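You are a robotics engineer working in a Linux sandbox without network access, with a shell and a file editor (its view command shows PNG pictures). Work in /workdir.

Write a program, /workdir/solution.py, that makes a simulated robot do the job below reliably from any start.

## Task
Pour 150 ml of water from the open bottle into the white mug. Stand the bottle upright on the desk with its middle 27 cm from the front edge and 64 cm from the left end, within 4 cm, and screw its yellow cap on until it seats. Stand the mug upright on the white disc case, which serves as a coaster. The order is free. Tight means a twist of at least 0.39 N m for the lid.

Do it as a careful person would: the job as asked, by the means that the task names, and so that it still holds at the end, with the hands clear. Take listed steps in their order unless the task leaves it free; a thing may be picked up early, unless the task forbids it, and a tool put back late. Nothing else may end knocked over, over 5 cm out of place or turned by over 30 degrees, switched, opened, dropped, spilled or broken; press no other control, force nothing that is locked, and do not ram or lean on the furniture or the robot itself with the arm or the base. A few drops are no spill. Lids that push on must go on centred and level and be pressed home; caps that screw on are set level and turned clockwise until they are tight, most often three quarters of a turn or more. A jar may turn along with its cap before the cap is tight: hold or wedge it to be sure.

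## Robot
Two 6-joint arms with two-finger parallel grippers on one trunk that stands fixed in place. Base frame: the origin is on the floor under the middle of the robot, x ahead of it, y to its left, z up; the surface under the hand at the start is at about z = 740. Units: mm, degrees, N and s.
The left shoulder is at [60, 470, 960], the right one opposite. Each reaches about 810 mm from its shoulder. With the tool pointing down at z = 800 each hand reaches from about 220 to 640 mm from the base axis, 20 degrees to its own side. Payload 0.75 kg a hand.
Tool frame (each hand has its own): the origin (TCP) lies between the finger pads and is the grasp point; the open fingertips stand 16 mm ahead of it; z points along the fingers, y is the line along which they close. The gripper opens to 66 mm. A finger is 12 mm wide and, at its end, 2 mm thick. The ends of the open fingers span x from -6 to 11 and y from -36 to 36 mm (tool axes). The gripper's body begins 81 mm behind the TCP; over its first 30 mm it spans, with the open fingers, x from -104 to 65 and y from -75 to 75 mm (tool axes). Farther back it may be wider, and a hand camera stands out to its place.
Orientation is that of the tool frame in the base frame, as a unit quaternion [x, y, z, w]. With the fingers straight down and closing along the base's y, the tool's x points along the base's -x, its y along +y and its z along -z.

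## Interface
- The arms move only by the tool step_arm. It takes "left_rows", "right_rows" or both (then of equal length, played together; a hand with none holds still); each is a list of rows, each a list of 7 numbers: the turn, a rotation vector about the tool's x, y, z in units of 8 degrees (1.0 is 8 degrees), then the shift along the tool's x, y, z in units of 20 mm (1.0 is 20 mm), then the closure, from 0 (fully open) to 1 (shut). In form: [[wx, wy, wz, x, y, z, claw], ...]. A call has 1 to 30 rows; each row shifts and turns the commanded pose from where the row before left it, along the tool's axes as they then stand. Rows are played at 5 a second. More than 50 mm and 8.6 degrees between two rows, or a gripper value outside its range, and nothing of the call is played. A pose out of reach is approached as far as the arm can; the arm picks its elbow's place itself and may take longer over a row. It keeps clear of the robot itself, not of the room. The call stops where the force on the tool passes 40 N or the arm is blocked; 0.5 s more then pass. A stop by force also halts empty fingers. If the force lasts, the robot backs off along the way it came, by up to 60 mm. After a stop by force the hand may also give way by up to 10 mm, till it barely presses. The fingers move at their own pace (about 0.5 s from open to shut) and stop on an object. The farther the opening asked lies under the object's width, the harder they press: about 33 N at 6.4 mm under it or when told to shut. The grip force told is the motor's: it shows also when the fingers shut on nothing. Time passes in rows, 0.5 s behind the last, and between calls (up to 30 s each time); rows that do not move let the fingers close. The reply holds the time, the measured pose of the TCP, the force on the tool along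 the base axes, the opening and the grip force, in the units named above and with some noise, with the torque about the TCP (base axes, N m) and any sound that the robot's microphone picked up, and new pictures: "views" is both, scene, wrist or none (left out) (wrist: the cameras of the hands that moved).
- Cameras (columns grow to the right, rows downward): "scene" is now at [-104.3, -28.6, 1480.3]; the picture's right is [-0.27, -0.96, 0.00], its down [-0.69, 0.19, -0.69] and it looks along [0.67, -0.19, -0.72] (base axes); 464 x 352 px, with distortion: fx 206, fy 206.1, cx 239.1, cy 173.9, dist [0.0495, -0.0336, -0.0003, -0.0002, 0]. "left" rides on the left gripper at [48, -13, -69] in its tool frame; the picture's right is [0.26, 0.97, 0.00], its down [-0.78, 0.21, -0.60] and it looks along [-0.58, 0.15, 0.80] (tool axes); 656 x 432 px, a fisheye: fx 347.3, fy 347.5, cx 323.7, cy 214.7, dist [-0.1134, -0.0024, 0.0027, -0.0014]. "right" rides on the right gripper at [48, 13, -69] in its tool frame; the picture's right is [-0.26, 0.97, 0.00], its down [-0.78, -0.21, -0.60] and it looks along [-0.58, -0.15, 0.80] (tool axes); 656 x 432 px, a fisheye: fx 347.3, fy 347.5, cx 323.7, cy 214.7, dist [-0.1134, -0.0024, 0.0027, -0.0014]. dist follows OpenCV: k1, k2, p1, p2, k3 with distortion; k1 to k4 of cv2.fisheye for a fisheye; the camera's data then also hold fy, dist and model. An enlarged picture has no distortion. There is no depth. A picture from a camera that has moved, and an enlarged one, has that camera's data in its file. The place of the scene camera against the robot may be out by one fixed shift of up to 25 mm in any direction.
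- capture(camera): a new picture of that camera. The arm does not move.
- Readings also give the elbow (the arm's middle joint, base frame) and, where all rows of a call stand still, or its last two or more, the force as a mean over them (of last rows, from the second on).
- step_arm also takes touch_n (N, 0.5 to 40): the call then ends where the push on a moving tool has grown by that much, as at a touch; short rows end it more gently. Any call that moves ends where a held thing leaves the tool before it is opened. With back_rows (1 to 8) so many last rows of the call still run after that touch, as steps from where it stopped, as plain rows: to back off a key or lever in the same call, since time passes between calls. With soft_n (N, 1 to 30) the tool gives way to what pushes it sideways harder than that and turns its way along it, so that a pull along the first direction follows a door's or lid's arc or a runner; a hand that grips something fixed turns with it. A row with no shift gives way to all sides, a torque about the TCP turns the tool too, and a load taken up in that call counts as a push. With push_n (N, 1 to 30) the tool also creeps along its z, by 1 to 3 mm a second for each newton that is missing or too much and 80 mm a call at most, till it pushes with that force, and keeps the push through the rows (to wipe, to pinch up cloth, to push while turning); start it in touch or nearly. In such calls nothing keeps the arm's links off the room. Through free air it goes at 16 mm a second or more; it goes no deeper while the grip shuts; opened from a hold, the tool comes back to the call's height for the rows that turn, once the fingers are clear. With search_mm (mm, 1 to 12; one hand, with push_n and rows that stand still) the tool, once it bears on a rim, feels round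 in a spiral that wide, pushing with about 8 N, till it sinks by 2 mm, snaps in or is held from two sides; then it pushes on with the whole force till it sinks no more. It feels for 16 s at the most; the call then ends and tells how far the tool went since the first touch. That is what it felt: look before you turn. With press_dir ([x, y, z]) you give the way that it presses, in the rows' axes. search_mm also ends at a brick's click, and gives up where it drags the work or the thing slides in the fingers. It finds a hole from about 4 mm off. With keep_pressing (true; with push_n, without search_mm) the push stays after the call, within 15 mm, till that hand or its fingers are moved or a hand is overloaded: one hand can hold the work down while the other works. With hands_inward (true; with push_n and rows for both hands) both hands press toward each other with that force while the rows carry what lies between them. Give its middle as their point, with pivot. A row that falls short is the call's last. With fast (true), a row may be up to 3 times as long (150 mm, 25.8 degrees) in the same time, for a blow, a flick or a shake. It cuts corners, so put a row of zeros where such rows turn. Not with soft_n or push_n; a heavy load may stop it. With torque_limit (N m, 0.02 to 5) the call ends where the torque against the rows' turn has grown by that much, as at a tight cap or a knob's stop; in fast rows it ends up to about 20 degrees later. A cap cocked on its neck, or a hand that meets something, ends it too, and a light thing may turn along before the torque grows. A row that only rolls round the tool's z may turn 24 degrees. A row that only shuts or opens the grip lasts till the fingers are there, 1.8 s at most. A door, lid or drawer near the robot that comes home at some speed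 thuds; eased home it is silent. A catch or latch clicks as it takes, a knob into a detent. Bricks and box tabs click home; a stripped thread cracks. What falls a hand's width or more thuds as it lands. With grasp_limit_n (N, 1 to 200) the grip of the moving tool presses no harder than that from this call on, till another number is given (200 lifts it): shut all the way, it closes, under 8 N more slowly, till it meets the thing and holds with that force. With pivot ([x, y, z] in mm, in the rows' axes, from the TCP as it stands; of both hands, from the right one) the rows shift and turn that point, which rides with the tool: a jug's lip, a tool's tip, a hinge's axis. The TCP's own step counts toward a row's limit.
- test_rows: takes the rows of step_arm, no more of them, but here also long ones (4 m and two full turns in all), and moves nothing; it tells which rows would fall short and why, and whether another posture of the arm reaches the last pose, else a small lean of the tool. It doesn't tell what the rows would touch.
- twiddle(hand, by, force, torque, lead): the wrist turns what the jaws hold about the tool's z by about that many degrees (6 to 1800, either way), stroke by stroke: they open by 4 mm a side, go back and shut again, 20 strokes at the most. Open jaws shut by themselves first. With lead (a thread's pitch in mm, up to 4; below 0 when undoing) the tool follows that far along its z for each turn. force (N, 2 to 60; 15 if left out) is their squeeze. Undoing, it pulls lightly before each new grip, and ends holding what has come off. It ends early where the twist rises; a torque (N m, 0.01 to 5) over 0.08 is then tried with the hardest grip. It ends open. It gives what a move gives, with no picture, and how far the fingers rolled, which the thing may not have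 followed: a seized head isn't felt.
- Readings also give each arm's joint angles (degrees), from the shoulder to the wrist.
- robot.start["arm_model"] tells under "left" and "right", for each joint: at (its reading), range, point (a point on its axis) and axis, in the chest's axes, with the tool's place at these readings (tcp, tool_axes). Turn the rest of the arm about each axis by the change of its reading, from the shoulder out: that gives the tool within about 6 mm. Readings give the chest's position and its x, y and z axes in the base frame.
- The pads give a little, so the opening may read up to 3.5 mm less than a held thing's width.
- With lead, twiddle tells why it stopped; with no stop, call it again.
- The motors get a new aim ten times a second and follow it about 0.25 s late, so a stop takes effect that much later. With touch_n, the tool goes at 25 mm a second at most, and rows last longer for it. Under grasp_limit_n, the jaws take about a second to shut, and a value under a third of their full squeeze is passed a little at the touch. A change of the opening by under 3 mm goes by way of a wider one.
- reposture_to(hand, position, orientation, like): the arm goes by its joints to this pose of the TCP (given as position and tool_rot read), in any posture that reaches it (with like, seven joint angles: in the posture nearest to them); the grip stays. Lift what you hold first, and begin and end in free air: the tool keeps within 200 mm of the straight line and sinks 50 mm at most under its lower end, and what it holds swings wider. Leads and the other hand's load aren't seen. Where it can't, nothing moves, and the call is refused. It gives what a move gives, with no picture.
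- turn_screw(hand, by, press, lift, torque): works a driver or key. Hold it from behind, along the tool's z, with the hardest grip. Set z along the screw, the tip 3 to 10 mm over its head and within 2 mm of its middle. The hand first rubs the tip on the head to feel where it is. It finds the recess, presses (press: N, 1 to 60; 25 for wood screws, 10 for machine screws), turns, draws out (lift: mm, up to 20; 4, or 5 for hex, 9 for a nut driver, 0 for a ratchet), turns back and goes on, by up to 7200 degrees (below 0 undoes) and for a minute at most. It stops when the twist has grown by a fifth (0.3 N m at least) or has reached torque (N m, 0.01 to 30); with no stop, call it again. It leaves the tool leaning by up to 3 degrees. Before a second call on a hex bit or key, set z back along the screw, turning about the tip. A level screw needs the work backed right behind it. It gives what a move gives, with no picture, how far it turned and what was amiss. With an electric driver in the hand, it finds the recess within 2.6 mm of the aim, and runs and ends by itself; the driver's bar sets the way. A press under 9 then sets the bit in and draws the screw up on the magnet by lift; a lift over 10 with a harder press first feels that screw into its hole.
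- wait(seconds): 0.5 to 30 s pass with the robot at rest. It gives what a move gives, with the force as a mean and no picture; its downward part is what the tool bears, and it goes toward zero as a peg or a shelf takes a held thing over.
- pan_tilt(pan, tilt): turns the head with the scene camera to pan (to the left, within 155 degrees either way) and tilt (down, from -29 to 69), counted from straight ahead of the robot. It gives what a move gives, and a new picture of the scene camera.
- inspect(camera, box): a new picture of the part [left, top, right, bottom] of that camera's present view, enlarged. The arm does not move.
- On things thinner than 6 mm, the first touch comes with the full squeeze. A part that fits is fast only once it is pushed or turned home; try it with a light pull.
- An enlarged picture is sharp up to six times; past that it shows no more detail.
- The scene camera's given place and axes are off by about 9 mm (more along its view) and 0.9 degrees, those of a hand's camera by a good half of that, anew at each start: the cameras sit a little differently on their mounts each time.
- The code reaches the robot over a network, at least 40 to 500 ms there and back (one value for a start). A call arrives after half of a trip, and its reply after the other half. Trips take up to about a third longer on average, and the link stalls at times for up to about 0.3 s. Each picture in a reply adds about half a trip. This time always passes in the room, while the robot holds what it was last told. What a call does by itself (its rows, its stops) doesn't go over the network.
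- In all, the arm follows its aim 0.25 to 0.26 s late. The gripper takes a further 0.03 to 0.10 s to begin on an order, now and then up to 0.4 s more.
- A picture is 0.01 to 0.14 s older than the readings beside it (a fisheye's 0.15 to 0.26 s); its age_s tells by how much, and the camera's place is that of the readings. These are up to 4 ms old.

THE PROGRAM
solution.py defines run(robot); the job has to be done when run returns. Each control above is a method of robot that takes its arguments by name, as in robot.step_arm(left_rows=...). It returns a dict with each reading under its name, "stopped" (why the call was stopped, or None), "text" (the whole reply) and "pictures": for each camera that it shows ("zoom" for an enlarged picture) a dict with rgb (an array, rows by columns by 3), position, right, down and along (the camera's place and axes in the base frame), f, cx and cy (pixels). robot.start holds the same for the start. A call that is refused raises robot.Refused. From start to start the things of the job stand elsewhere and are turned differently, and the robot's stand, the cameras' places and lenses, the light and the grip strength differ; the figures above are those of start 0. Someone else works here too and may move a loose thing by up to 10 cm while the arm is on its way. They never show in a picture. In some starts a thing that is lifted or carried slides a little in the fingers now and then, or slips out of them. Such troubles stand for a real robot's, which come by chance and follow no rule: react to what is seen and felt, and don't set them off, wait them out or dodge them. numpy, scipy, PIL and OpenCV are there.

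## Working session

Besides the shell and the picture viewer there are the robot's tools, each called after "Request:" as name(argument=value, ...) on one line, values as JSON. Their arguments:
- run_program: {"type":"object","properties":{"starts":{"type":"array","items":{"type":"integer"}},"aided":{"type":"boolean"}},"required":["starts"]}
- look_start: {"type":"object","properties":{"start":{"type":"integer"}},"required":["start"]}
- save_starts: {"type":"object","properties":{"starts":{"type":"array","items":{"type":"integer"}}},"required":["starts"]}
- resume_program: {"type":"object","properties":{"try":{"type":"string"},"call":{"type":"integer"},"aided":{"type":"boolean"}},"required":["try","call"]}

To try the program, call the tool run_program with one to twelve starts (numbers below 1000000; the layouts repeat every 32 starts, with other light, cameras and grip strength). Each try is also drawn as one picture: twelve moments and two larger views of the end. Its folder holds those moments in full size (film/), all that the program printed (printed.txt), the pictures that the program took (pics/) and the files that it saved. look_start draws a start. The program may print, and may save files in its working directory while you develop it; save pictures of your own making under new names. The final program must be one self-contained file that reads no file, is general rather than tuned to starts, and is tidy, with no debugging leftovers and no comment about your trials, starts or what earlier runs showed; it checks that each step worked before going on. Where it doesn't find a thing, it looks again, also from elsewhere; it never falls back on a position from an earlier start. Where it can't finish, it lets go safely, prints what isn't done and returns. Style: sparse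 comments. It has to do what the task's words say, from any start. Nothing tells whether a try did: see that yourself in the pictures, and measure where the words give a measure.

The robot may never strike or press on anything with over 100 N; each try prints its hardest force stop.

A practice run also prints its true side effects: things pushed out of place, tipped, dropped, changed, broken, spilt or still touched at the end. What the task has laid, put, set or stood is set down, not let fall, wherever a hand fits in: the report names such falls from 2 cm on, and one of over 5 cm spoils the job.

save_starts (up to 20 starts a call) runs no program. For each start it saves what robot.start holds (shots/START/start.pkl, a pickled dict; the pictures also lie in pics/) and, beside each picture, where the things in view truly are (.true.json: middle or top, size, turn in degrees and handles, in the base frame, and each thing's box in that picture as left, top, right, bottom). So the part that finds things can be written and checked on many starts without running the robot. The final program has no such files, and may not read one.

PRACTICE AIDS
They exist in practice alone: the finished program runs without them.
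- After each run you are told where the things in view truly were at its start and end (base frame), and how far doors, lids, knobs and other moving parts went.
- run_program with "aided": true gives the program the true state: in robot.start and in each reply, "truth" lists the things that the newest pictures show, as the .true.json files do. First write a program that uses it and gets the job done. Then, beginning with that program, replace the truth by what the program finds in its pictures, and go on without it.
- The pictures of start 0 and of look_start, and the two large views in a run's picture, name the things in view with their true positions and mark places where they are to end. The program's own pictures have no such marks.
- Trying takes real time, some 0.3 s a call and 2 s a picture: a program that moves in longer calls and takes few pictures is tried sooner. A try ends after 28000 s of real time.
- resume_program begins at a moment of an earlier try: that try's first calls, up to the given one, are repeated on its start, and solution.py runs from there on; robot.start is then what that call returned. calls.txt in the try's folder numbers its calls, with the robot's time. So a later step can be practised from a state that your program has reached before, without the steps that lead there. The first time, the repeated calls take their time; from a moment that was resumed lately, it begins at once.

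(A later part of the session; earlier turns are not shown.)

```bash
cd /workdir && cat arm.py dbg.py e_common.py e.py mk.sh dev.py
```

```text
class Arm:
    def __init__(self, robot, side):
        self.robot, self.side = robot, side
        self.chain = Chain(robot.start["arm_model"][side], np.array(robot.start["chest position"]))
        self.take(robot.start)
        self.aim = self.goal = self.pose
        self.claw = 0.0
        self.lens = robot.start["pictures"][side]
        view = View(self.lens)
        self.told = self.mount = self.pose.inverse() * Pose(view.p, view.R)

    def take(self, reply):
        s = self.side
        self.reply = reply
        self.pose = Pose(reply[s + "_position"], Rot.from_quat(reply[s + "_tool_rot"]).as_matrix())
        self.q = np.array(reply[s + "_joint angles"], float)
        self.width = reply[s + "_width"]
        self.force = np.array(reply[s + "_ft_force"])
        return reply

    def heading(self, p):
        v = np.asarray(p)[:2] - self.chain.shoulder[:2]
        return np.degrees(np.arctan2(v[1], v[0]))

    def step(self, rows, **options):
        rows = [[float(x) for x in row] for row in rows]
        for i in range(0, len(rows), 30):
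            self.take(self.robot.step_arm(**{self.side + "_rows": rows[i:i + 30]}, **options))
            if self.reply["stopped"]:
                break
        return self.reply["stopped"]

    def follow(self, poses, rest=0, **options):
        rows, last = [], self.aim
        for pose in poses:
            rows.append([*(rotvec(last.R.T @ pose.R) / 8), *(last.local(pose.p) / 20), self.claw])
            last = pose
        stopped = self.step(rows + [[0] * 6 + [self.claw]] * rest, **options)
        self.aim = last
        if stopped:
            self.aim = self.goal = self.pose
        log(self.side, 't', self.reply['time_s'], 'goal', self.goal.p, 'err', self.pose.p - self.goal.p, rotvec(self.pose.R @ self.goal.R.T), 'F', self.force, 'q', self.q[[0,1,3,4,5,6]].round(), 'w', self.width, stopped or '')
        return stopped

    def through(self, poses, speed=25, spin=6, rest=0, exact=None, **options):
        far = np.linalg.norm(poses[-1].p - self.goal.p) > 100
        shift, twist = (np.zeros(3), np.eye(3)) if far else (self.aim.p - self.goal.p, self.aim.R @ self.goal.R.T)
        self.goal = poses[-1]
        steps, a = [], self.aim
        for b in (Pose(b.p + shift, twist @ b.R) for b in poses):
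            w, d = rotvec(b.R @ a.R.T), b.p - a.p
            n = int(max(1, np.ceil(np.linalg.norm(d) / speed), np.ceil(np.linalg.norm(w) / spin)))
            steps += [Pose(a.p + d * t, spun(w * t) @ a.R) for t in np.arange(1, n + 1) / n]
            a = b
        stopped = self.follow(steps, rest or (2 if exact else 0), **options)
        return stopped or (self.trim(exact) if exact else None)

    def go(self, p, R=None, **options):
        return self.through([Pose(p, self.goal.R if R is None else R)], **options)

    def trim(self, tolerance):
        for _ in range(7):
            d, w = self.goal.p - self.pose.p, rotvec(self.goal.R @ self.pose.R.T)
            if np.linalg.norm(d) < tolerance and np.linalg.norm(w) < 0.6 * tolerance:
                break
            aim = Pose(self.aim.p + np.clip(0.8 * d, -8, 8), spun(np.clip(0.6 * w, -2, 2)) @ self.aim.R)
            if np.linalg.norm(aim.p - self.goal.p) > 30:
                break
            stopped = self.follow([aim], 2)
            if stopped:
                return stopped

    def grip(self, opening, **options):
        self.claw = float(np.clip(1 - opening / 66, 0, 1))
        return self.follow([], 6, **options)

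    def look(self, points=None, margin=15):
        if points is None:
            pic = self.robot.capture(camera=self.side)["pictures"][self.side]
        else:
            view, eye = View(self.lens), self.pose * self.mount
            view.p, view.R = eye.p, eye.R
            pic = enlarge(self.robot, self.side, view, points, margin)
        view = View(pic)
        self.pose = Pose(view.p, view.R) * self.told.inverse()
        eye = self.pose * self.mount
        view.p, view.R = eye.p, eye.R
        keep(view, self)
        return view

    def calibrate(self):
        view = self.look(self.pose([[0, 42, 10], [0, -42, 10]]), 14)
        shape = finger_shape(self.width)
        shifts = grid((16, 1.2), (16, 1.2), (16, 2)) @ view.R.T
        found = Pose(self.pose.p + shifts[search(view, shape, self.pose, shifts, 1.2).argmax()], self.pose.R)
        found = fit([view], shape, found, (9, 9, 9, 0.5, 0.5, 0.5), (2, 1.5, 1, 0.6, 0.4))
        mount = found.inverse() * Pose(view.p, view.R)
        log('calib', self.side, found.score, mount.p - self.told.p, rotvec(mount.R @ self.told.R.T))
        self.mount = mount
        return found.score


def enlarge(robot, camera, view, points, margin):
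    points = np.asarray(points, float).reshape(-1, 3)
    uv = view.pixel((points[:, None] + margin * np.vstack([np.eye(3), -np.eye(3)])).reshape(-1, 3))
    size = np.array(view.rgb.shape[1::-1], float)
    half = np.minimum(np.maximum(np.ptp(uv, axis=0), size / 6), size) / 2
    mid = np.clip((uv.min(0) + uv.max(0)) / 2, half, size - half)
    return robot.inspect(camera=camera, box=[float(x) for x in (*(mid - half), *(mid + half))])["pictures"]["zoom"]


import json, pickle
np.set_printoptions(precision=1, suppress=True, linewidth=250)
_n = [0]
def log(*a):
    with open('log.txt', 'a') as f:
        print(*[round(x, 2) if isinstance(x, float) else x for x in a], file=f)
def keep(view, arm=None):
    _n[0] += 1
    view.n = _n[0]
    with open('v%03d.pkl' % _n[0], 'wb') as f:
        pickle.dump(dict(png=cv2.imencode('.png', view.rgb)[1], p=view.p, R=view.R, K=view.K, model=view.model, dist=view.dist, side=arm and arm.side, tool=arm and (arm.pose.p, arm.pose.R, arm.width)), f)
    log('  view', _n[0], arm and arm.side)
def true(r):
    return {t['name']: np.array(t['centre']) for t in r['truth'] if 'centre' in t}
def see_bottle(arm,guess,wide):
    v=arm.look(guess([[0,0,60],[0,0,205]]),35+wide)
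    pose=guess
    if wide:
        S=sight_grid(v,guess([0,0,90]),wide,2,wide*.6,10); sc=search(v,label_shape,pose,S,2)
        pose=fit([v],label_shape,Pose(pose.p+S[sc.argmax()],pose.R))
    pose=fit([v],bottle_shape,pose,reaches=(5,4,3,2,1.2,.8))
    log('bottle',pose.p,pose.up*57.3,pose.score,'in tool',arm.pose.local(pose([0,0,pose.local(arm.pose.p)[2]])),pose.local(arm.pose.p)[2])
    return pose
def upright(up): return Rot.align_vectors([up],[UP])[0].as_matrix()
def scene_look(robot,P,margin):
    v=View(robot.capture(camera='scene')['pictures']['scene']) if not hasattr(scene_look,'v') else scene_look.v
    scene_look.v=v
    z=View(enlarge(robot,'scene',v,P,margin)); keep(z); return z
def grasp_bottle(A,B,h,lean=80,zg=95):
    A.go(B.p-100*along(h)+290*UP,attitude(h,0))
    A.go(B.p-100*along(h)+250*UP,attitude(h,lean))
    A.go(B.p-95*along(h)+115*UP,rest=6)
    B=see_bottle(A,B,40)
    def at(back,z):
        tilt=upright(B.up)
        R=tilt@attitude(h,lean)
        return B.p+tilt@(z*UP-back*along(h))-2.5*R[:,0],R
    A.go(*at(60,110),speed=10,exact=2); B=see_bottle(A,B,6)
    A.go(*at(60,165),speed=10); A.go(*at(0,165),speed=6,exact=1.5)
    A.go(*at(0,135),speed=4,exact=1.5); B=see_bottle(A,B,0)
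    A.go(*at(0,zg),speed=4,exact=1)
    A.grip(0,grasp_limit_n=8); A.grip(0,grasp_limit_n=200)
    B=see_bottle(A,B,0)
    return B
def move_mug(robot,L,M,yaw,C,lean):
    h=L.heading(M)
    L.go(M-85*along(h)+200*UP,attitude(h,5),rest=6)
    v=L.look([M,M+95*UP],85); p=Pose(M);S=sight_grid(v,M+95*UP,40,2,20,10);p.p+=S[search(v,rim_shape,p,S,2).argmax()]
    p=fit([v],mug_shape,p); log('mug',p.p,p.up*57.3,p.score)
    s=1 if along(yaw)@along(h+90)<0 else -1
    h=L.heading(M+s*35*along(h+90)); t=upright(p.up); R=t@attitude(h,lean)
    depth=20; run=depth/np.tan(np.radians(90-lean-15)); sag=35-np.sqrt(35**2-(run/2+4)**2)
    tip=p.p+t@((95-depth)*UP+s*(37-sag/2)*along(h+90)+(run/2-3)*along(h))
    g=tip-R@[7.5,0,16]
    L.claw=1-44/66
    L.go(g+45*UP,R,exact=2); L.go(g,speed=6,exact=2); L.look()
    L.grip(0,grasp_limit_n=200); scene_look(robot,[M+50*UP],90); log(true(L.reply))
    L.go(g+28*UP,speed=6,exact=2); scene_look(robot,[M+50*UP],90); L.look()
    log([t for t in robot.wait(seconds=1)['truth'] if t['name']=='mug'])
    dh=turn(UP,L.heading(C)-L.heading(M)); g2=p.p+[*(C-M)[:2],10]+dh@(g-p.p)
    L.go(g2+18*UP,dh@R,speed=10,exact=2); scene_look(robot,[C+50*UP],90)
    log([t for t in robot.wait(seconds=1)['truth'] if t['name']=='mug'])
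    L.go(g2-12*UP,speed=2,touch_n=6); log(L.reply['text']); scene_look(robot,[C+50*UP],90)
    log([t for t in robot.wait(seconds=1)['truth'] if t['name']=='mug'])
    L.grip(44); L.go(L.goal.p+50*UP-10*along(h),speed=6); L.go(L.goal.p-150*along(h)+100*UP)
def run(robot):
    A=Arm(robot,'right'); L=Arm(robot,'left')
    T=true(robot.start); B=Pose(T['water bottle']-106*UP)
    yaw=[t for t in robot.start['truth'] if t['name']=='mug'][0]['yaw']
    M=T['mug']-19*along(yaw); M[2]=740; C=T['sealed white disc case']+5*UP; G=C+[-150,-120,-10]
    for a,s in ((L,1),(A,-1)):
        a.go([*a.aim.p[:2],1080]); a.go([300,s*400,1080],attitude(-s*45,0)); a.go([280,s*400,840],attitude(-s*80,0),rest=6)
        a.calibrate(); a.go([280,s*400,1000],attitude(-s*45,0))
    robot.pan_tilt(pan=0,tilt=48)
    h=A.heading(B.p)
    Br=grasp_bottle(A,B,h)
    g=A.pose.p.copy()
    A.go(g+15*UP,speed=5,exact=2); log(true(A.reply),A.width); scene_look(robot,[B.p+100*UP],130); see_bottle(A,Br,0)
    log([t for t in robot.wait(seconds=1)['truth'] if t['name']=='water bottle'])
    dh=turn(UP,A.heading(G)-h)
    A.go(g+G-B.p+15*UP,dh@A.goal.R,speed=10,exact=2)
    A.go(A.goal.p-30*UP,speed=2,touch_n=6); log(A.reply['text']); scene_look(robot,[G+100*UP],130)
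    log([t for t in robot.wait(seconds=1)['truth'] if t['name']=='water bottle'])
    dist=np.linalg.norm((C-L.chain.shoulder)[:2])
    move_mug(robot,L,M,yaw,C,np.interp(dist,[640,672,708,742],[20,30,40,52]))
    scene_look(robot,[C+50*UP],70)
    log([t for t in robot.wait(seconds=1)['truth'] if t['name']=='mug'])
cat lib0.py vis.py dbg.py arm.py $1 > solution.py; python3 -m py_compile solution.py; date
import json,glob,os,pickle
exec(open('/workdir/lib0.py').read()+open('/workdir/vis.py').read())
from PIL import Image
np.set_printoptions(precision=2,suppress=True,linewidth=200)
def pic(f):
    j=json.load(open(f[:-4]+'.json')); j['rgb']=np.array(Image.open(f).convert('RGB')); return j
def load(f): return View(pic(f))
def pics(d,kind='zoom'): return sorted(glob.glob(f'{d}/pics/*_{kind}.png'))
def truth(d): return {t['name']:t for t in json.load(open(d+'/truth.json'))}
def recs(d): return [json.loads(l) for l in open(d+'/rec.txt')]
def grab(img,uv):
    uv=np.asarray(uv,np.float32)
    return cv2.remap(img,uv[...,0],uv[...,1],cv2.INTER_LINEAR)
def save(f,*ims,cols=None):
    cols=cols or len(ims)
    ims=[np.dstack([i]*3) if i.ndim==2 else i for i in ims]
    h=max(i.shape[0] for i in ims);w=max(i.shape[1] for i in ims)
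    M=np.zeros((h*((len(ims)+cols-1)//cols),w*cols,3),np.uint8)
    for k,i in enumerate(ims): M[h*(k//cols):h*(k//cols)+i.shape[0],w*(k%cols):w*(k%cols)+i.shape[1]]=np.clip(i,0,255)
    Image.fromarray(M).save(f)
def dots(img,uv,c=(255,0,0)):
    for u in np.asarray(uv).reshape(-1,2):
        if np.all(np.abs(u)<5000): cv2.circle(img,tuple(int(round(x*16)) for x in u),8,c,-1,cv2.LINE_AA,4)

def draw(v,shape,pose,im=None,c=(255,0,0)):
    if im is None: im=np.clip(v.rgb*(150/np.percentile(v.rgb,80)),0,255).astype(np.uint8)
    dots(im,outline(v,shape,pose)[1],c); return im
def kept(d,n):
    k=pickle.load(open(f'{d}/v{n:03d}.pkl','rb'))
    v=View(dict(position=k['p'],right=k['R'][:,0],down=k['R'][:,1],along=k['R'][:,2],f=k['K'][0,0],fy=k['K'][1,1],cx=k['K'][0,2],cy=k['K'][1,2],model=k['model'],dist=k['dist'],rgb=cv2.imdecode(k['png'],1)))
    v.side=k['side']
    if k['tool']: v.tool=Pose(*k['tool'][:2]); v.width=k['tool'][2]
    return v
```

```bash
cd /workdir && cat runs/009_start1/log.txt; echo ------; cat runs/009_start2/log.txt; ls runs/009_start1 runs/009_start1/film; cat runs/009_start1/printed.txt
```

```text
left t 0.8 goal [ 278.4   81.4 1080. ] err [ 0.2 -0.9 -1.4] [0.5 0.2 0. ] F [  8.2 -12.3   8.4] q [ 61.  19.  60.  -0. 102.  61.] w 65.9 
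left t 4.0 goal [ 300.  400. 1080.] err [ 1.9 -1.  -2.7] [-0.6  0.6  0.1] F [11.3 -4.4  3.6] q [ 16. -20. 107.   1.  93. -29.] w 65.9 
left t 7.8 goal [280. 400. 840.] err [ 1.8 -3.   3.6] [-0.9 -0.5  0.4] F [1.  0.2 7. ] q [ 18.  -6. 143.   1.  42. -63.] w 65.9 
  view 1 left
calib left 1.0 [ 0.  -2.6 -0. ] [ 0.2  0.1 -0.2]
left t 10.4 goal [ 280.  400. 1000.] err [-1.8 -0.1 -6.5] [-0.5  1.3 -0.4] F [ 3.2 -1.5 -8.6] q [ 17. -22. 125.   1.  78. -28.] w 65.9 
right t 11.2 goal [ 347.  -233.1 1080. ] err [0.4 0.2 0.5] [0.  0.  0.1] F [7.1 5.2 7.1] q [40.  3. 82.  0. 95. 39.] w 66.0 
right t 13.4 goal [ 300. -400. 1080.] err [ 3.7  2.9 -1.3] [ 0.4  0.2 -0.2] F [11.   4.3  4.6] q [ 16. -20. 107.   0.  93. -29.] w 66.0 
right t 17.3 goal [ 280. -400.  840.] err [4.1 2.9 2.9] [ 0.8 -0.7 -0.3] F [ 1.5 -0.1  7. ] q [ 18.  -6. 143.   1.  42. -63.] w 66.0 
  view 2 right
calib right 1.0 [ 5.9  2.5 -7.4] [-0.1  0.1  0.1]
right t 19.8 goal [ 280. -400. 1000.] err [-1.5  0.2 -4.6] [0.4 0.6 0. ] F [ 0.9  0.2 -8.4] q [ 17. -23. 125.   0.  78. -28.] w 66.0 
right t 23.9 goal [ 382.6 -162.9 1030. ] err [ 0.  -3.5  2.2] [ 0.4 -0.1  0.1] F [-11.8 -10.7  -6.3] q [43. 16. 74.  0. 90. -1.] w 66.0 
right t 27.4 goal [ 382.6 -162.9  990. ] err [1.4 0.9 7.2] [ 0.2 -0.2 -0. ] F [2.7 0.3 6.9] q [ 44.  -0. 140.   0. -40.  -0.] w 66.0 
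right t 30.4 goal [ 386.2 -159.5  855. ] err [-0.2 -0.3  3.4] [-0.1 -0.2 -0.2] F [-5.1 -4.3  9.7] q [ 44.  30. 140.   0. -70.  -0.] w 66.0 
  view 3 right
bottle [ 472.3 -115.7  741. ] [-1.7  1.9 57.2] 0.77 in tool [-16.9 -21.7  91.9] 117.33
right t 32.9 goal [ 425.7 -152.9  853.4] err [-0.7  0.5  4.9] [ 0.4 -0.   0. ] F [-8.1 -5.4  5.7] q [ 40.  32. 133.  -4. -65.  -1.] w 66.0 
right t 34.1 goal [ 425.7 -152.9  853.4] err [ 0.4 -0.2  1.2] [0.2 0.2 0. ] F [-7.1 -5.7  7.5] q [ 39.  33. 133.  -4. -65.  -1.] w 66.0 
  view 4 right
bottle [ 471.5 -113.2  740. ] [-1.5  1.8 57.3] 0.76 in tool [-10.5   2.2  59.7] 113.23
right t 36.3 goal [ 423.9 -148.9  907.5] err [  2.6  -0.1 -11.5] [-0.9  0.5  0.2] F [  7.8   5.1 -12.9] q [ 40.  24. 134.  -4. -56.  -1.] w 66.0 
right t 39.6 goal [ 467.3 -107.6  907.3] err [ 1.2 -1.2 -0. ] [-0.4 -0.3  0.1] F [-8.4 -8.2  4.1] q [ 40.  28. 121.  -4. -48.  -1.] w 66.0 
right t 40.8 goal [ 467.3 -107.6  907.3] err [ 0.2 -0.2 -1.3] [-0.2  0.1  0.2] F [-6.3 -6.2  4.6] q [ 41.  28. 121.  -3. -48.  -1.] w 66.0 
right t 43.4 goal [ 468.1 -108.5  877.4] err [-0.6  1.4 -1.4] [-0.2  0.2  0.2] F [-7.9 -6.8  8.1] q [ 41.  33. 120.  -3. -52.  -1.] w 66.0 
right t 44.6 goal [ 468.1 -108.5  877.4] err [ 0.6  0.7 -0.8] [-0.   0.3 -0.1] F [-5.4 -3.4  5.1] q [ 41.  33. 120.  -3. -52.  -1.] w 66.0 
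  view 5 right
bottle [ 468.6 -110.4  740.2] [-1.   1.3 57.3] 0.6 in tool [ 0.2  2.1 -1.2] 135.29
right t 47.9 goal [ 467.2 -107.9  837.7] err [ 0.7  0.2 -0.1] [-0.3  0.2 -0.1] F [-5.9 -6.   8.3] q [ 41.  40. 118.  -3. -58.  -1.] w 66.0 
right t 50.1 goal [ 467.2 -107.9  837.7] err [1.  0.7 0.1] [-0.1  0.  -0.1] F [-7.8 -7.4  7.8] q [ 41.  40. 118.  -3. -58.  -1.] w 60.9 
right t 52.0 goal [ 467.2 -107.9  837.7] err [1.3 0.7 0.2] [-0.1  0.  -0.1] F [-6.3 -3.5  5.8] q [ 41.  40. 118.  -3. -58.  -1.] w 58.9 
  view 6 right
bottle [ 473.5 -107.4  741.1] [-2.2  0.9 57.3] 0.5 in tool [-0.4 -0.   2.1] 95.84
right t 53.9 goal [ 468.2 -107.3  851.8] err [  0.5   0.3 -13.7] [-0.7  0.8  0.1] F [  5.5   5.1 -11.5] q [ 41.  39. 118.  -3. -56.  -0.] w 58.9 
right t 55.1 goal [ 468.2 -107.3  851.8] err [  0.3  -1.6 -13.7] [-0.7  1.2 -0.4] F [  8.1   6.4 -17.5] q [ 41.  39. 119.  -3. -56.  -0.] w 58.6 
right t 56.3 goal [ 468.2 -107.3  851.8] err [-0.5 -0.6 -8.9] [-0.6  0.8 -0. ] F [  7.    5.8 -17.8] q [ 41.  38. 119.  -3. -56.  -0.] w 58.6 
right t 57.5 goal [ 468.2 -107.3  851.8] err [-0.5  0.2 -1.6] [-0.4  0.5  0.1] F [  9.7   7.2 -17.8] q [ 41.  37. 119.  -3. -56.  -0.] w 58.6 
{'water bottle': array([455., -94., 859.]), 'mug': array([452.,  26., 787.]), 'sealed white disc case': array([590., -50., 745.]), 'lid': array([ 360., -250.,  746.]), 'sponge': array([ 638., -260.,  756.]), 'grey headphones': array([ 749., -141.,  783.]), 'snack bar': array([ 765., -272.,  750.]), 'keyboard': array([ 515., -500.,  753.]), 'microfibre cloth': array([651., 279., 743.]), 'black headphones': array([ 734., -400.,  783.]), 'pen': array([886.,   5., 815.]), 'pencil': array([883.,  36., 829.])} 58.6
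  view 7 None
  view 8 right
bottle [ 478.  -103.3  745. ] [-5.  -1.7 57.1] 0.26 in tool [-0.4  0.   1.6] 105.01
[{'name': 'water bottle', 'centre': [455.0, -94.0, 859.0], 'size': [64.0, 64.0, 213.0], 'yaw': -3.0, 'tilt': 1, 'foot_top_z': [752.0, 966.0]}]
right t 62.5 goal [ 453.2 -183.3  851.8] err [-0.7  1.6  2.8] [-0.3  0.6  0.2] F [  7.4   6.8 -17.2] q [ 35.  32. 132.  -4. -64.  -1.] w 58.6 
right t 63.7 goal [ 453.2 -183.3  851.8] err [0.6 1.5 8.6] [ 0.8 -0.7 -0.2] F [ 5.8  3.7 -7.2] q [ 35.  32. 132.  -3. -65.  -1.] w 58.6 
right t 64.9 goal [ 453.2 -183.3  851.8] err [ 0.9  1.1 10. ] [ 0.9 -1.1  0. ] F [-0.5  1.1  1.7] q [ 35.  32. 132.  -3. -66.  -1.] w 58.6 
right t 66.2 goal [ 453.2 -183.3  851.8] err [0.4 0.1 4.3] [ 0.5 -0.6  0. ] F [-2.9 -0.7  1.8] q [ 35.  33. 132.  -4. -66.  -1.] w 58.6 
right t 67.4 goal [ 453.2 -183.3  851.8] err [-0.5 -0.7 -0.8] [ 0.2 -0.2  0.2] F [-4.4 -2.   3.8] q [ 35.  34. 132.  -4. -66.  -1.] w 58.6 
right t 69.7 goal [ 451.7 -184.3  838. ] err [0. 0. 0.] [0. 0. 0.] F [-3.1 -1.7  1.6] q [ 35.  36. 132.  -4. -68.  -1.] w 58.6 stopped in row 8 (right hand): the force on the tool changed by as much as was asked; the commanded pose now lies on the row's line, as far along as the tool got
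time_s: 69.7
left_position: [279.4, 400.1, 999.1]
left_tool_rot: [0.384, 0.923, -0.005, 0.0]
left_ft_force: [3.3, 1.3, 3.0]
left_ft_torque: [0.15, 0.38, -0.05]
left_width: 65.9
left_finger_force: 0.1
left_joint angles: [17.1, -23.1, 0.0, 124.7, 0.7, 78.5, -28.3]
left_elbow: [4.3, 485.1, 1261.6]
right_position: [451.7, -184.3, 838.0]
right_tool_rot: [-0.261, 0.721, 0.201, 0.61]
right_ft_force: [-3.1, -1.7, 1.6]
right_ft_torque: [-0.14, 0.05, -0.05]
right_width: 58.6
right_finger_force: 30.1
right_joint angles: [34.7, 36.3, 0.0, 131.6, -3.7, -67.9, -1.0]
right_elbow: [244.5, -341.8, 1167.0]
right joints allow a turn about the tool's z of: [170.0, -170.0]
chest position: [0.1, 0.1, 960.0]
chest axes: [[1.0, 0.0, 0.0], [0.0, 1.0, 0.0], [0.0, 0.0, 1.0]]
head pan, tilt: [0.0, 48.0]
stopped in row 8 (right hand): the force on the tool changed by as much as was asked; the commanded pose now lies on the row's line, as far along as the tool got
  view 9 None
[{'name': 'water bottle', 'centre': [441.0, -171.0, 847.0], 'size': [64.0, 64.0, 213.0], 'yaw': -9.0, 'tilt': 1, 'foot_top_z': [740.0, 954.0]}]
left t 76.3 goal [396.5  71.9 940. ] err [-1.7  1.4  0. ] [-0.2  0.3 -0.1] F [-12.5  16.2  -4.1] q [50. 31. 68.  0. 76. -0.] w 65.9 
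  view 10 left
mug [456.7  12.4 746.8] [-3.3 -0.9 57.2] 0.52
left t 79.2 goal [434.9 -17.2 881. ] err [-0.3  2.2  7.4] [0.7 1.5 0.5] F [ 0.1 -2.6  4.6] q [ 53.  32.  93. -26.   4.  25.] w 43.8 
left t 80.0 goal [434.9 -17.2 881. ] err [-0.9  0.8  4.3] [ 0.7  0.8 -0.2] F [-1.5 -3.   3.5] q [ 53.  32.  93. -32.   3.  30.] w 43.8 
left t 81.2 goal [434.9 -17.2 881. ] err [-0.9  0.9  0.9] [ 0.7  0.8 -0.2] F [-2.   2.1  4.5] q [ 53.  33.  93. -38.   2.  36.] w 43.8 
left t 83.8 goal [434.9 -17.2 836. ] err [-3.9  2.6  0.9] [ 2.7  2.8 -0.7] F [-4.7  9.1  9.8] q [ 53.  38.  93. -79.   1.  76.] w 43.8 
left t 85.1 goal [434.9 -17.2 836. ] err [-0.7 -2.7  2.3] [-1.7 -0.9  0.5] F [ 2.6 -1.8  5.2] q [  53.   39.   94. -164.    8.  162.] w 43.8 
left t 86.3 goal [434.9 -17.2 836. ] err [-0.9  0.3 -1.5] [-0.3 -0.7 -0.3] F [-1.6  2.1  2.7] q [  53.   39.   95. -164.    8.  162.] w 43.8 
  view 11 left
left t 88.5 goal [434.9 -17.2 836. ] err [-0.9  0.2 -1.8] [-0.3 -0.8 -0.7] F [-4.7  4.1  5.7] q [  53.   39.   95. -167.    8.  164.] w 7.6 
  view 12 None
{'water bottle': array([ 441., -170.,  847.]), 'mug': array([475.,  27., 789.]), 'sealed white disc case': array([590., -50., 745.]), 'lid': array([ 360., -250.,  746.]), 'sponge': array([ 638., -260.,  756.]), 'grey headphones': array([ 749., -141.,  783.]), 'snack bar': array([ 765., -272.,  750.]), 'keyboard': array([ 515., -500.,  753.]), 'microfibre cloth': array([651., 279., 743.]), 'black headphones': array([ 734., -400.,  783.]), 'pencil': array([883.,  36., 829.]), 'pen': array([886.,   5., 815.])}
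left t 90.7 goal [434.9 -17.2 864. ] err [ -3.7   4.8 -29.9] [ 1.6  1.2 -0.4] F [  2.5  -4.  -10.4] q [  53.   38.   94. -156.    4.  153.] w 7.5 
left t 91.9 goal [434.9 -17.2 864. ] err [ -2.    4.6 -28. ] [1.2 1.3 0.3] F [-2.  -0.7 -6.9] q [  53.   38.   94. -151.    4.  149.] w 7.1 
left t 93.2 goal [434.9 -17.2 864. ] err [  0.7  -0.1 -21.6] [0.7 0.3 0. ] F [-0.5 -2.5 -8. ] q [  53.   38.   93. -152.    4.  149.] w 7.1 
left t 94.4 goal [434.9 -17.2 864. ] err [  1.7  -0.3 -15.4] [0.3 0.3 0.4] F [  3.2  -5.9 -13.6] q [  53.   37.   93. -148.    4.  146.] w 7.1 
left t 95.6 goal [434.9 -17.2 864. ] err [ 1.1 -1.5 -7.3] [ 0.2  0.  -0. ] F [  4.7  -7.8 -11.7] q [  53.   36.   93. -144.    3.  141.] w 7.1 
left t 96.8 goal [434.9 -17.2 864. ] err [ 0.9 -2.5  2.3] [-0.5 -0.1 -0.2] F [  9.9 -11.2 -14.1] q [  53.   35.   93. -143.    3.  140.] w 7.1 
left t 98.1 goal [434.9 -17.2 864. ] err [-0.9 -0.8  0.3] [-0.1  0.  -0.2] F [ 12.9 -13.3 -13.8] q [  53.   35.   94. -144.    3.  142.] w 7.0 
  view 13 None
  view 14 left
[{'name': 'mug', 'centre': [475.0, 23.0, 817.0], 'size': [116.0, 78.0, 95.0], 'yaw': 72.0, 'tilt': 3, 'foot_top_z': [766.0, 868.0], 'handles': [[492.0, 75.0, 823.0]]}]
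left t 101.1 goal [576.4 -76.1 864. ] err [-130.9   54.    14.8] [-1.4 -0.9 -5.2] F [-9.3  5.7  1.7] q [  52.   35.   92. -138.    2.  136.] w 7.0 
left t 102.6 goal [576.4 -76.1 864. ] err [-120.6   45.1   15. ] [-0.7 -1.  -3.2] F [-4.8 11.2  8.1] q [ 53.  37.  87. -71.   4.  69.] w 7.0 
left t 103.8 goal [576.4 -76.1 864. ] err [-113.2   36.2    6.8] [-0.3  0.  -1.1] F [-5.9 13.3  5.6] q [ 53.  40.  83. -55.   7.  55.] w 7.0 
  view 15 None
[{'name': 'mug', 'centre': [501.0, 5.0, 821.0], 'size': [116.0, 78.0, 95.0], 'yaw': 76.0, 'tilt': 3, 'foot_top_z': [770.0, 872.0], 'handles': [[514.0, 57.0, 827.0]]}]
left t 109.4 goal [463.3 -41.7 845.1] err [0. 0. 0.] [0. 0. 0.] F [-1.   3.   1.1] q [ 54.  43.  83. -81.   6.  81.] w 7.2 stopped in row 15 (left hand): the force on the tool changed by as much as was asked; the commanded pose now lies on the row's line, as far along as the tool got
time_s: 109.4
left_position: [463.3, -41.7, 845.1]
left_tool_rot: [0.383, 0.806, -0.162, 0.421]
left_ft_force: [-1.0, 3.0, 1.1]
left_ft_torque: [-0.12, -0.04, -0.33]
left_width: 7.2
left_finger_force: 32.1
left_joint angles: [53.5, 43.0, 0.0, 82.7, -80.9, 5.8, 80.6]
left_elbow: [206.7, 270.4, 1138.2]
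right_position: [453.3, -183.6, 837.9]
right_tool_rot: [-0.259, 0.718, 0.2, 0.614]
right_ft_force: [1.0, 0.2, 0.8]
right_ft_torque: [-0.11, 0.1, 0.03]
right_width: 58.8
right_finger_force: 31.1
right_joint angles: [34.9, 36.8, 0.0, 131.2, -3.1, -68.4, -1.2]
right_elbow: [250.4, -337.4, 1167.7]
left joints allow a turn about the tool's z of: [260.0, -100.0]
chest position: [0.1, 0.1, 960.0]
chest axes: [[1.0, 0.0, 0.0], [0.0, 1.0, 0.0], [0.0, 0.0, 1.0]]
head pan, tilt: [0.0, 48.0]
stopped in row 15 (left hand): the force on the tool changed by as much as was asked; the commanded pose now lies on the row's line, as far along as the tool got
  view 16 None
[{'name': 'mug', 'centre': [503.0, 4.0, 797.0], 'size': [116.0, 78.0, 95.0], 'yaw': 76.0, 'tilt': 4, 'foot_top_z': [745.0, 848.0], 'handles': [[516.0, 56.0, 803.0]]}]
left t 113.2 goal [463.3 -41.7 845.1] err [ 0.   0.1 -0.2] [0.2 0.1 0.1] F [-0.6  3.5  4.2] q [ 54.  43.  83. -78.   6.  78.] w 44.0 
left t 115.6 goal [457.3 -33.7 895.1] err [  0.   -0.4 -14.3] [0.9 0.7 0. ] F [  8.4 -14.9 -11.2] q [ 54.  38.  84. -44.   8.  44.] w 44.0 
left t 118.0 goal [367.3  86.3 995.1] err [ 2.9 -2.3 -4.2] [0.3 0.2 0.2] F [  9.1 -12.7  -4.2] q [ 54.   3. 116. -37.  10.  36.] w 44.0 
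  view 17 None
[{'name': 'mug', 'centre': [499.0, 3.0, 793.0], 'size': [116.0, 78.0, 95.0], 'yaw': 76.0, 'tilt': 10, 'foot_top_z': [737.0, 849.0], 'handles': [[510.0, 55.0, 803.0]]}]
------
left t 1.0 goal [ 283.4   61.6 1080. ] err [-1.1  1.9  2.3] [-0.5 -0.3 -0. ] F [-10.8  19.6 -11.8] q [ 61.  23.  54.   0. 104.  61.] w 66.3 
left t 4.9 goal [ 300.  400. 1080.] err [ 2.7  0.2 -1.4] [-0.7  0.3 -0. ] F [12.2 -4.1  5.1] q [ 15. -20. 107.   1.  93. -30.] w 66.3 
left t 9.1 goal [280. 400. 840.] err [ 2.4 -3.2  4.1] [-1.  -0.5  0.4] F [ 1.9 -0.2  8.7] q [ 18.  -6. 143.   1.  42. -63.] w 66.3 
  view 1 left
calib left 1.0 [ 2.  -0.5 -2.8] [-0.  -0.1 -0.1]
left t 12.3 goal [ 280.  400. 1000.] err [-2.4  0.3 -7.4] [-0.6  1.3 -0.5] F [ 1.6 -0.7 -8.8] q [ 17. -23. 126.   1.  78. -29.] w 66.3 
right t 13.7 goal [ 287.6 -206.8 1080. ] err [ 1.3  1.7 -5.9] [-0.9  0.7  0. ] F [10.5 13.   6.9] q [49. -1. 88.  0. 94. 49.] w 65.7 
right t 16.3 goal [ 300. -400. 1080.] err [ 0.4  1.6 -2.8] [ 0.4  0.3 -0.2] F [12.1  2.7  5.1] q [ 16. -20. 107.   0.  93. -29.] w 65.7 
right t 20.5 goal [ 280. -400.  840.] err [1.7 2.7 2.2] [ 0.6 -0.4 -0.6] F [0.7 0.2 7.3] q [ 18.  -6. 143.   1.  42. -62.] w 65.7 
  view 2 right
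calib right 0.93 [-9.9  0.3 -0.7] [-0.2 -0.   0.6]
right t 23.9 goal [ 280. -400. 1000.] err [-1.9 -0.3 -7. ] [0.1 1.  0.3] F [ 3.6  0.6 -8.3] q [ 17. -23. 126.   0.  78. -28.] w 65.7 
right t 28.8 goal [ 390.  -205.5 1030. ] err [-1.1 -4.3  3. ] [ 0.5 -0.3 -0. ] F [-11.7  -9.7  -5.8] q [38. 11. 80.  0. 88. -0.] w 65.7 
right t 32.6 goal [ 390.  -205.5  990. ] err [0.1 0.2 6.9] [ 0.3 -0.   0.1] F [0.7 0.4 8.3] q [ 39.  -4. 145.  -0. -41.   0.] w 65.7 
right t 35.9 goal [ 393.9 -202.4  855. ] err [-0.9  0.7  5.1] [ 0.   0.4 -0. ] F [-2.7 -4.2 10.2] q [ 39.  29. 145.   0. -73.   0.] w 65.7 
  view 3 right
bottle [ 473.4 -152.3  738.4] [-0.1  1.4 57.3] 0.72 in tool [-16.   -9.5  94.4] 120.38
right t 39.1 goal [ 426.6 -186.9  851.6] err [-0.4  1.   4.1] [0.5 0.1 0.1] F [-6.3 -5.4  6.5] q [ 37.  31. 137.  -2. -68.  -0.] w 65.7 
right t 40.9 goal [ 426.6 -186.9  851.6] err [ 0.2 -0.3  1.1] [ 0.3  0.2 -0. ] F [-3.9 -2.7 10.5] q [ 37.  32. 137.  -2. -68.  -0.] w 65.7 
  view 4 right
bottle [ 473.1 -151.7  738.4] [-0.1  1.3 57.3] 0.71 in tool [-10.4   0.7  59.4] 112.98
right t 43.8 goal [ 426.4 -185.1  906.7] err [  1.9  -0.9 -11.9] [-0.6  0.9 -0. ] F [  7.7   4.5 -13. ] q [ 37.  22. 138.  -2. -58.  -0.] w 65.7 
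right t 47.3 goal [ 473.2 -147.6  905.9] err [ 0.7 -1.4  1.3] [ 0.1 -0.1 -0.1] F [-8.9 -7.5  4.9] q [ 37.  25. 126.  -1. -50.  -0.] w 65.7 
right t 48.8 goal [ 473.2 -147.6  905.9] err [ 0.5 -0.6 -0.5] [ 0.   0.2 -0.1] F [-7.1 -6.8  5.9] q [ 38.  25. 126.  -1. -50.  -0.] w 65.7 
right t 51.8 goal [ 473.3 -148.3  875.9] err [-1.  -0.  -1.5] [-0.1  0.4  0. ] F [-6.7 -4.9  8.5] q [ 38.  31. 125.  -1. -55.  -0.] w 65.7 
right t 53.3 goal [ 473.3 -148.3  875.9] err [-0.7  0.4 -0.8] [-0.   0.4  0.1] F [-7.7 -4.4  5. ] q [ 38.  31. 125.  -1. -55.  -0.] w 65.7 
  view 5 right
bottle [ 471.2 -150.6  739.4] [ 0.5  1.1 57.3] 0.61 in tool [-0.  -0.2  0.1] 135.46
right t 57.4 goal [ 472.3 -148.5  836.8] err [1.1 1.1 0.3] [-0.2 -0.1  0.1] F [-4.1 -4.2  9.6] q [ 38.  38. 123.  -1. -60.  -0.] w 65.7 
right t 59.0 goal [ 472.3 -148.5  836.8] err [0.9 1.5 0.3] [0.1 0.  0.1] F [-1.   0.5  5.4] q [ 38.  38. 123.  -1. -60.  -0.] w 65.7 
right t 60.5 goal [ 472.3 -148.5  836.8] err [2.1 0.2 0.8] [ 0.3  0.1 -0.4] F [3.3 1.1 3.8] q [ 38.  38. 123.  -1. -60.  -0.] w 65.7 
right t 62.0 goal [ 472.3 -148.5  836.8] err [ 0.1  0.7 -0.1] [-0.1 -0.2  0.2] F [3.5 2.8 4.2] q [ 38.  38. 123.  -1. -60.  -0.] w 65.7 
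right t 65.0 goal [ 472.3 -148.5  836.8] err [-0.3  0.5 -0.5] [-0.1 -0.1  0.2] F [0.2 1.1 2.1] q [ 38.  38. 123.  -1. -60.  -0.] w 61.0 
right t 67.1 goal [ 472.3 -148.5  836.8] err [-0.4  0.5 -0.6] [-0.1 -0.   0.1] F [0.7 0.5 3.4] q [ 38.  38. 123.  -1. -60.  -0.] w 59.1 
  view 6 right
bottle [ 475.2 -148.4  739.4] [-0.6  0.7 57.3] 0.48 in tool [-0.6 -0.9  2.9] 96.84
right t 69.9 goal [ 471.3 -148.3  851.2] err [ -2.3  -2.1 -14.8] [-0.9  1.   0.2] F [  6.8   7.2 -13.9] q [ 38.  37. 124.  -1. -59.  -0.] w 59.0 
right t 71.5 goal [ 471.3 -148.3  851.2] err [ -2.4  -2.3 -14.7] [-1.   1.3 -0.1] F [  5.    4.2 -16. ] q [ 38.  37. 124.  -1. -59.  -0.] w 59.0 
right t 73.2 goal [ 471.3 -148.3  851.2] err [ -1.9  -1.9 -11.8] [-0.8  1.  -0.2] F [  4.    4.  -18.8] q [ 38.  36. 124.  -1. -58.  -0.] w 59.0 
right t 74.7 goal [ 471.3 -148.3  851.2] err [-0.7 -0.8 -4. ] [-0.6  0.6 -0.1] F [  1.5   0.4 -16.7] q [ 38.  35. 124.  -1. -58.  -0.] w 59.0 
right t 76.3 goal [ 471.3 -148.3  851.2] err [-0.2 -0.5 -2.5] [-0.5  0.5 -0.2] F [  1.6   1.9 -16. ] q [ 38.  35. 124.  -1. -58.  -0.] w 59.0 
right t 77.9 goal [ 471.3 -148.3  851.2] err [-0.9  1.3 -0.5] [-0.2  0.3  0.4] F [  3.1   3.5 -16.8] q [ 38.  35. 124.  -2. -58.  -0.] w 59.0 
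{'water bottle': array([ 466., -142.,  861.]), 'mug': array([366.,  63., 787.]), 'sealed white disc case': array([540.,   0., 745.]), 'sponge': array([ 588., -210.,  756.]), 'lid': array([ 310., -200.,  746.]), 'snack bar': array([ 715., -222.,  750.]), 'grey headphones': array([699., -91., 783.]), 'keyboard': array([ 465., -450.,  753.]), 'black headphones': array([ 684., -350.,  783.]), 'passive speaker': array([ 855., -230.,  804.]), 'microfibre cloth': array([601., 329., 743.]), 'pen': array([859.,  42., 815.]), 'pencil': array([833.,  86., 829.])} 59.0
  view 7 None
  view 8 right
bottle [ 477.8 -144.7  748.8] [-3.1 -1.2 57.2] 0.27 in tool [-0.5 -1.   2. ] 102.85
[{'name': 'water bottle', 'centre': [466.0, -142.0, 863.0], 'size': [64.0, 64.0, 213.0], 'yaw': 126.0, 'tilt': 2, 'foot_top_z': [755.0, 970.0]}]
right t 85.3 goal [ 393.3 -125.3  851.2] err [3.4 0.6 5.8] [-0.2 -0.6  0.3] F [  7.5   6.5 -18.7] q [ 45.  32. 133.  -2. -64.  -1.] w 59.0 
right t 86.9 goal [ 393.3 -125.3  851.2] err [2.4 1.6 8.6] [ 0.5 -1.2  0.4] F [  6.8   5.1 -10.9] q [ 45.  32. 133.  -2. -65.  -1.] w 59.0 
right t 88.4 goal [ 393.3 -125.3  851.2] err [0.9 1.1 8.6] [ 0.9 -1.  -0.2] F [ 5.4  3.4 -3.4] q [ 46.  32. 134.  -1. -66.  -0.] w 59.0 
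right t 90.0 goal [ 393.3 -125.3  851.2] err [0.6 0.8 8.1] [ 0.9 -1.  -0.2] F [2.1 2.  4.2] q [ 46.  32. 134.  -1. -66.  -0.] w 59.0 
right t 91.6 goal [ 393.3 -125.3  851.2] err [-0.8 -0.3  0.4] [ 0.3 -0.4  0.3] F [-0.5  0.7  2.2] q [ 45.  33. 134.  -2. -66.  -0.] w 59.0 
right t 93.3 goal [ 391.4 -126.7  844.3] err [0. 0. 0.] [0. 0. 0.] F [-2.7 -2.2 -1. ] q [ 45.  34. 134.  -2. -66.  -0.] w 59.0 stopped in row 4 (right hand): the force on the tool changed by as much as was asked; the commanded pose now lies on the row's line, as far along as the tool got
time_s: 93.3
left_position: [278.8, 400.5, 999.7]
left_tool_rot: [0.382, 0.924, -0.009, 0.003]
left_ft_force: [0.6, -0.1, -0.9]
left_ft_torque: [0.0, 0.01, -0.01]
left_width: 66.3
left_finger_force: 0.1
left_joint angles: [16.7, -23.5, 0.0, 125.0, 1.1, 78.4, -28.5]
left_elbow: [-2.1, 487.2, 1259.6]
right_position: [391.4, -126.7, 844.3]
right_tool_rot: [-0.311, 0.708, 0.249, 0.583]
right_ft_force: [-2.7, -2.2, -1.0]
right_ft_torque: [0.31, -0.26, -0.02]
right_width: 59.0
right_finger_force: 24.2
right_joint angles: [45.4, 33.8, 0.0, 133.7, -1.5, -66.2, -0.3]
right_elbow: [210.7, -317.1, 1173.1]
right joints allow a turn about the tool's z of: [170.0, -170.0]
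chest position: [0.0, 0.0, 960.0]
chest axes: [[1.0, 0.0, -0.0001], [0.0, 1.0, 0.0], [0.0001, 0.0, 1.0]]
head pan, tilt: [-0.1, 48.0]
stopped in row 4 (right hand): the force on the tool changed by as much as was asked; the commanded pose now lies on the row's line, as far along as the tool got
  view 9 None
[{'name': 'water bottle', 'centre': [387.0, -123.0, 855.0], 'size': [64.0, 64.0, 213.0], 'yaw': 133.0, 'tilt': 2, 'foot_top_z': [747.0, 962.0]}]
left t 100.5 goal [331.6 124.  940. ] err [0.  1.6 4. ] [-0.6 -0.  -0. ] F [-9.1 11.7 -2.4] q [52. 15. 93.  0. 67. -1.] w 66.3 
  view 10 left
mug [386.5  69.7 740.7] [-0.9 -0.6 57.3] 0.44
left t 103.7 goal [415.2  88.3 879. ] err [ 0.9 -2.5  8.7] [-0.8 -0.1 -0.1] F [ 2.9 -3.1  6.4] q [ 47.  22. 100.  -0.  28.  -1.] w 43.9 
left t 105.3 goal [415.2  88.3 879. ] err [ 0.1 -0.5  1.5] [-0.7 -0.2  0. ] F [ 1.8 -3.5  7. ] q [ 47.  22. 101.  -0.  26.  -1.] w 43.9 
left t 108.3 goal [415.2  88.3 834. ] err [ 0.3 -0.   0.8] [-0.8 -0.1 -0. ] F [ 3.4 -2.4  7.4] q [ 47.  27. 103.  -0.  19.  -1.] w 43.9 
  view 11 left
left t 111.4 goal [415.2  88.3 834. ] err [-0.5 -0.6  0.2] [-0.7 -0.3  0. ] F [ 1.3 -3.   7.7] q [ 47.  27. 103.  -1.  19.  -1.] w 5.2 
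  view 12 None
{'water bottle': array([ 387., -122.,  855.]), 'mug': array([372.,  65., 787.]), 'sealed white disc case': array([540.,   0., 745.]), 'lid': array([ 310., -200.,  746.]), 'sponge': array([ 588., -210.,  756.]), 'microfibre cloth': array([601., 329., 743.]), 'keyboard': array([ 465., -450.,  753.]), 'grey headphones': array([699., -91., 783.]), 'snack bar': array([ 715., -222.,  750.]), 'black headphones': array([ 684., -350.,  783.]), 'pencil': array([833.,  86., 829.]), 'pen': array([859.,  42., 815.]), 'marker pen': array([863.,  87., 811.]), 'pen pot': array([861.,  70., 789.])}
left t 114.4 goal [415.2  88.3 862. ] err [ -6.3   6.6 -25.4] [1.8 1.8 0.2] F [  0.    1.  -12.4] q [ 47.  26. 102.  -1.  24.   0.] w 4.9 
left t 116.0 goal [415.2  88.3 862. ] err [ -3.6   3.3 -20.7] [ 1.2  1.2 -0.1] F [  1.1  -0.3 -11.8] q [ 47.  26. 102.  -1.  24.  -0.] w 4.9 
left t 117.7 goal [415.2  88.3 862. ] err [  0.4  -0.1 -12.8] [0.6 0.4 0.1] F [ -1.1   0.4 -10.4] q [ 47.  26. 101.  -2.  24.   0.] w 4.9 
left t 119.2 goal [415.2  88.3 862. ] err [ 1.  -1.6 -5.1] [ 0.  -0.1 -0.2] F [ -0.1  -0.6 -13.7] q [ 47.  25. 101.  -1.  24.  -0.] w 4.9 
left t 120.9 goal [415.2  88.3 862. ] err [ 1.  -1.4 -0.3] [-0.1 -0.2 -0.3] F [  1.8  -3.9 -13.2] q [ 47.  24. 101.  -1.  24.  -1.] w 4.9 
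  view 13 None
  view 14 left
[{'name': 'mug', 'centre': [376.0, 63.0, 814.0], 'size': [116.0, 78.0, 95.0], 'yaw': 165.0, 'tilt': 4, 'foot_top_z': [762.0, 866.0], 'handles': [[324.0, 77.0, 818.0]]}]
left t 128.7 goal [568.5  34.8 862. ] err [-2.3  1.5 -2.5] [-0.   0.6 -0.3] F [-25.5  21.7  -3. ] q [41. 53. 49. -1. 49.  0.] w 4.9 
left t 130.3 goal [568.5  34.8 862. ] err [-0.6  0.2 -1.3] [-0.1  0.3 -0.3] F [-25.   22.1  -3.3] q [41. 53. 48. -1. 49.  0.] w 4.9 
  view 15 None
[{'name': 'mug', 'centre': [529.0, 8.0, 811.0], 'size': [116.0, 78.0, 95.0], 'yaw': 172.0, 'tilt': 3, 'foot_top_z': [760.0, 863.0], 'handles': [[476.0, 15.0, 816.0]]}]
left t 135.2 goal [568.6  35.4 854.3] err [0. 0. 0.] [0. 0. 0.] F [-12.6  10.9  -3.2] q [41. 54. 48. -1. 48.  0.] w 5.0 stopped in row 6 (left hand): the force on the tool changed by as much as was asked; the commanded pose now lies on the row's line, as far along as the tool got
time_s: 135.2
left_position: [568.6, 35.4, 854.3]
left_tool_rot: [0.338, 0.906, -0.083, 0.242]
left_ft_force: [-12.6, 10.9, -3.2]
left_ft_torque: [-0.23, -0.38, -0.03]
left_width: 5.0
left_finger_force: 27.3
left_joint angles: [40.7, 53.6, 0.0, 48.3, -0.9, 48.5, 0.2]
left_elbow: [269.6, 289.7, 1090.2]
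right_position: [391.7, -125.9, 843.4]
right_tool_rot: [-0.31, 0.707, 0.25, 0.585]
right_ft_force: [-0.1, 0.5, 1.9]
right_ft_torque: [-0.03, 0.07, 0.0]
right_width: 59.0
right_finger_force: 23.4
right_joint angles: [45.5, 34.2, 0.0, 133.5, -1.3, -66.5, -0.3]
right_elbow: [210.5, -312.4, 1175.6]
left joints allow a turn about the tool's z of: [170.0, -170.0]
chest position: [0.1, 0.0, 960.0]
chest axes: [[1.0, 0.0, -0.0001], [0.0, 1.0, 0.0], [0.0001, 0.0, 1.0]]
head pan, tilt: [-0.1, 48.0]
stopped in row 6 (left hand): the force on the tool changed by as much as was asked; the commanded pose now lies on the row's line, as far along as the tool got
  view 16 None
[{'name': 'mug', 'centre': [529.0, 8.0, 805.0], 'size': [116.0, 78.0, 95.0], 'yaw': 172.0, 'tilt': 3, 'foot_top_z': [754.0, 856.0], 'handles': [[476.0, 16.0, 810.0]]}]
left t 140.5 goal [568.6  35.4 854.3] err [ 0.  -0.4  0.3] [0. 0. 0.] F [-12.5  10.   -1.7] q [41. 54. 48. -1. 49.  0.] w 44.0 
left t 143.3 goal [561.9  42.8 904.3] err [  0.1  -1.2 -15.6] [0.8 1.  0.5] F [ 17.3 -14.3  -4.3] q [41. 50. 48. -1. 53.  1.] w 44.0 
left t 145.9 goal [ 461.7  154.4 1004.3] err [ 0.4 -3.9 -3.6] [-0.1  0.1  0.5] F [ 14.2 -11.8   0.6] q [38. 12. 90.  1. 48. -2.] w 44.0 
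  view 17 None
[{'name': 'mug', 'centre': [536.0, 11.0, 798.0], 'size': [116.0, 78.0, 95.0], 'yaw': 171.0, 'tilt': 0, 'foot_top_z': [750.0, 845.0], 'handles': [[483.0, 19.0, 806.0]]}]
runs/009_start1:
calls.txt
film
film.png
log.txt
pics
printed.txt
solution.py
v001.pkl
v002.pkl
v003.pkl
v004.pkl
v005.pkl
v006.pkl
v007.pkl
v008.pkl
v009.pkl
v010.pkl
v011.pkl
v012.pkl
v013.pkl
v014.pkl
v015.pkl
v016.pkl
v017.pkl

runs/009_start1/film:
00_0s.png
01_13s.png
02_21s.png
03_33s.png
04_45s.png
05_56s.png
06_58s.png
07_70s.png
08_84s.png
09_97s.png
10_109s.png
11_120s.png
```

```bash
cd /workdir && df -h . | tail -1; du -sh runs; head -8 runs/009_start2/calls.txt | cut -c1-200; tail -8 runs/009_start2/calls.txt | cut -c1-200; nproc; cat t6.py
```

```text
/dev/vda        252G  1.7G   80G   2% /
183M	runs
1 1.0 s step_arm
2 4.9 s step_arm
3 9.1 s step_arm
4 9.6 s inspect
5 12.3 s step_arm
6 13.7 s step_arm
7 16.3 s step_arm
8 20.5 s step_arm
70 135.2 s step_arm
71 135.6 s inspect
72 137.7 s wait
73 140.5 s step_arm
74 143.3 s step_arm
75 145.9 s step_arm
76 146.3 s inspect
77 148.6 s wait
2
from dev import *
import time
ims=[]
def best(v,shape,S,step,R=np.eye(3)):
    p0=np.array([450,-50,740.]);sc=search(v,shape,Pose(p0,R),S,step);i=sc.argmax()
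    far=np.linalg.norm(S-S[i],axis=1)>40
    return Pose(p0+S[i],R),sc[i],sc[far].max()
for s in [0,1,3,6,7,9,13,21]:
    d=f'runs/005_start{s}'; z=pics(d); V=[load(f) for f in z];T=truth(d);t=time.time()
    S=np.c_[grid((240,2.5),(300,2.5))];S=np.c_[S,0*S[:,0]]
    im=None;o=f'{s}: '
    for name,shape,nm,k in (('cap',cap_shape,'lid',0),('rim',rim_shape,'mug',2),('case',case_shape,'sealed white disc case',3),('bot',bottle_shape,'water bottle',1)):
        p,a,b=best(V[0],shape,S,2.5)
        c=np.array(T[nm]['centre'])
        if nm=='mug': c=c-19*along(T[nm]['yaw'])
        f=fit([V[k]],mug_shape if nm=='mug' else shape,p,(10,10,20,.5,.5,3 if name=='case' else 0))
        o+=f'{name} {a:.2f}/{b:.2f} {(p.p-c)[:2].round()} f{f.score:.2f} {(f.p-[*c[:2],740]).round()}| '
        if s==1: ims.append(cv2.resize(draw(V[k],shape,f),None,fx=1.5,fy=1.5))
        if s==1 and nm=='mug':
            X,Z=np.meshgrid(np.arange(-50,90,.25),np.arange(110,-10,-.25))
            im=grab(V[k].rgb,V[k].pixel(f(X[...,None]*along(88)+Z[...,None]*UP)))*2.0
            im[::40,::4]=(255,0,0);im[::4,::40]=(255,0,0);ims.append(im)
    print(o,round(time.time()-t,1))
v=load('runs/003_start0/pics/005_zoom.png');p=Pose([417,64,740]);S=sight_grid(v,p.p,40,2,20,10);p.p+=S[search(v,rim_shape,p,S,2).argmax()]
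p=fit([v],mug_shape,p);print(p.p,p.up,p.score);ims.append(draw(v,mug_shape,p)[60:590])
save('pics/m.png',*ims[1:],cols=3)
```

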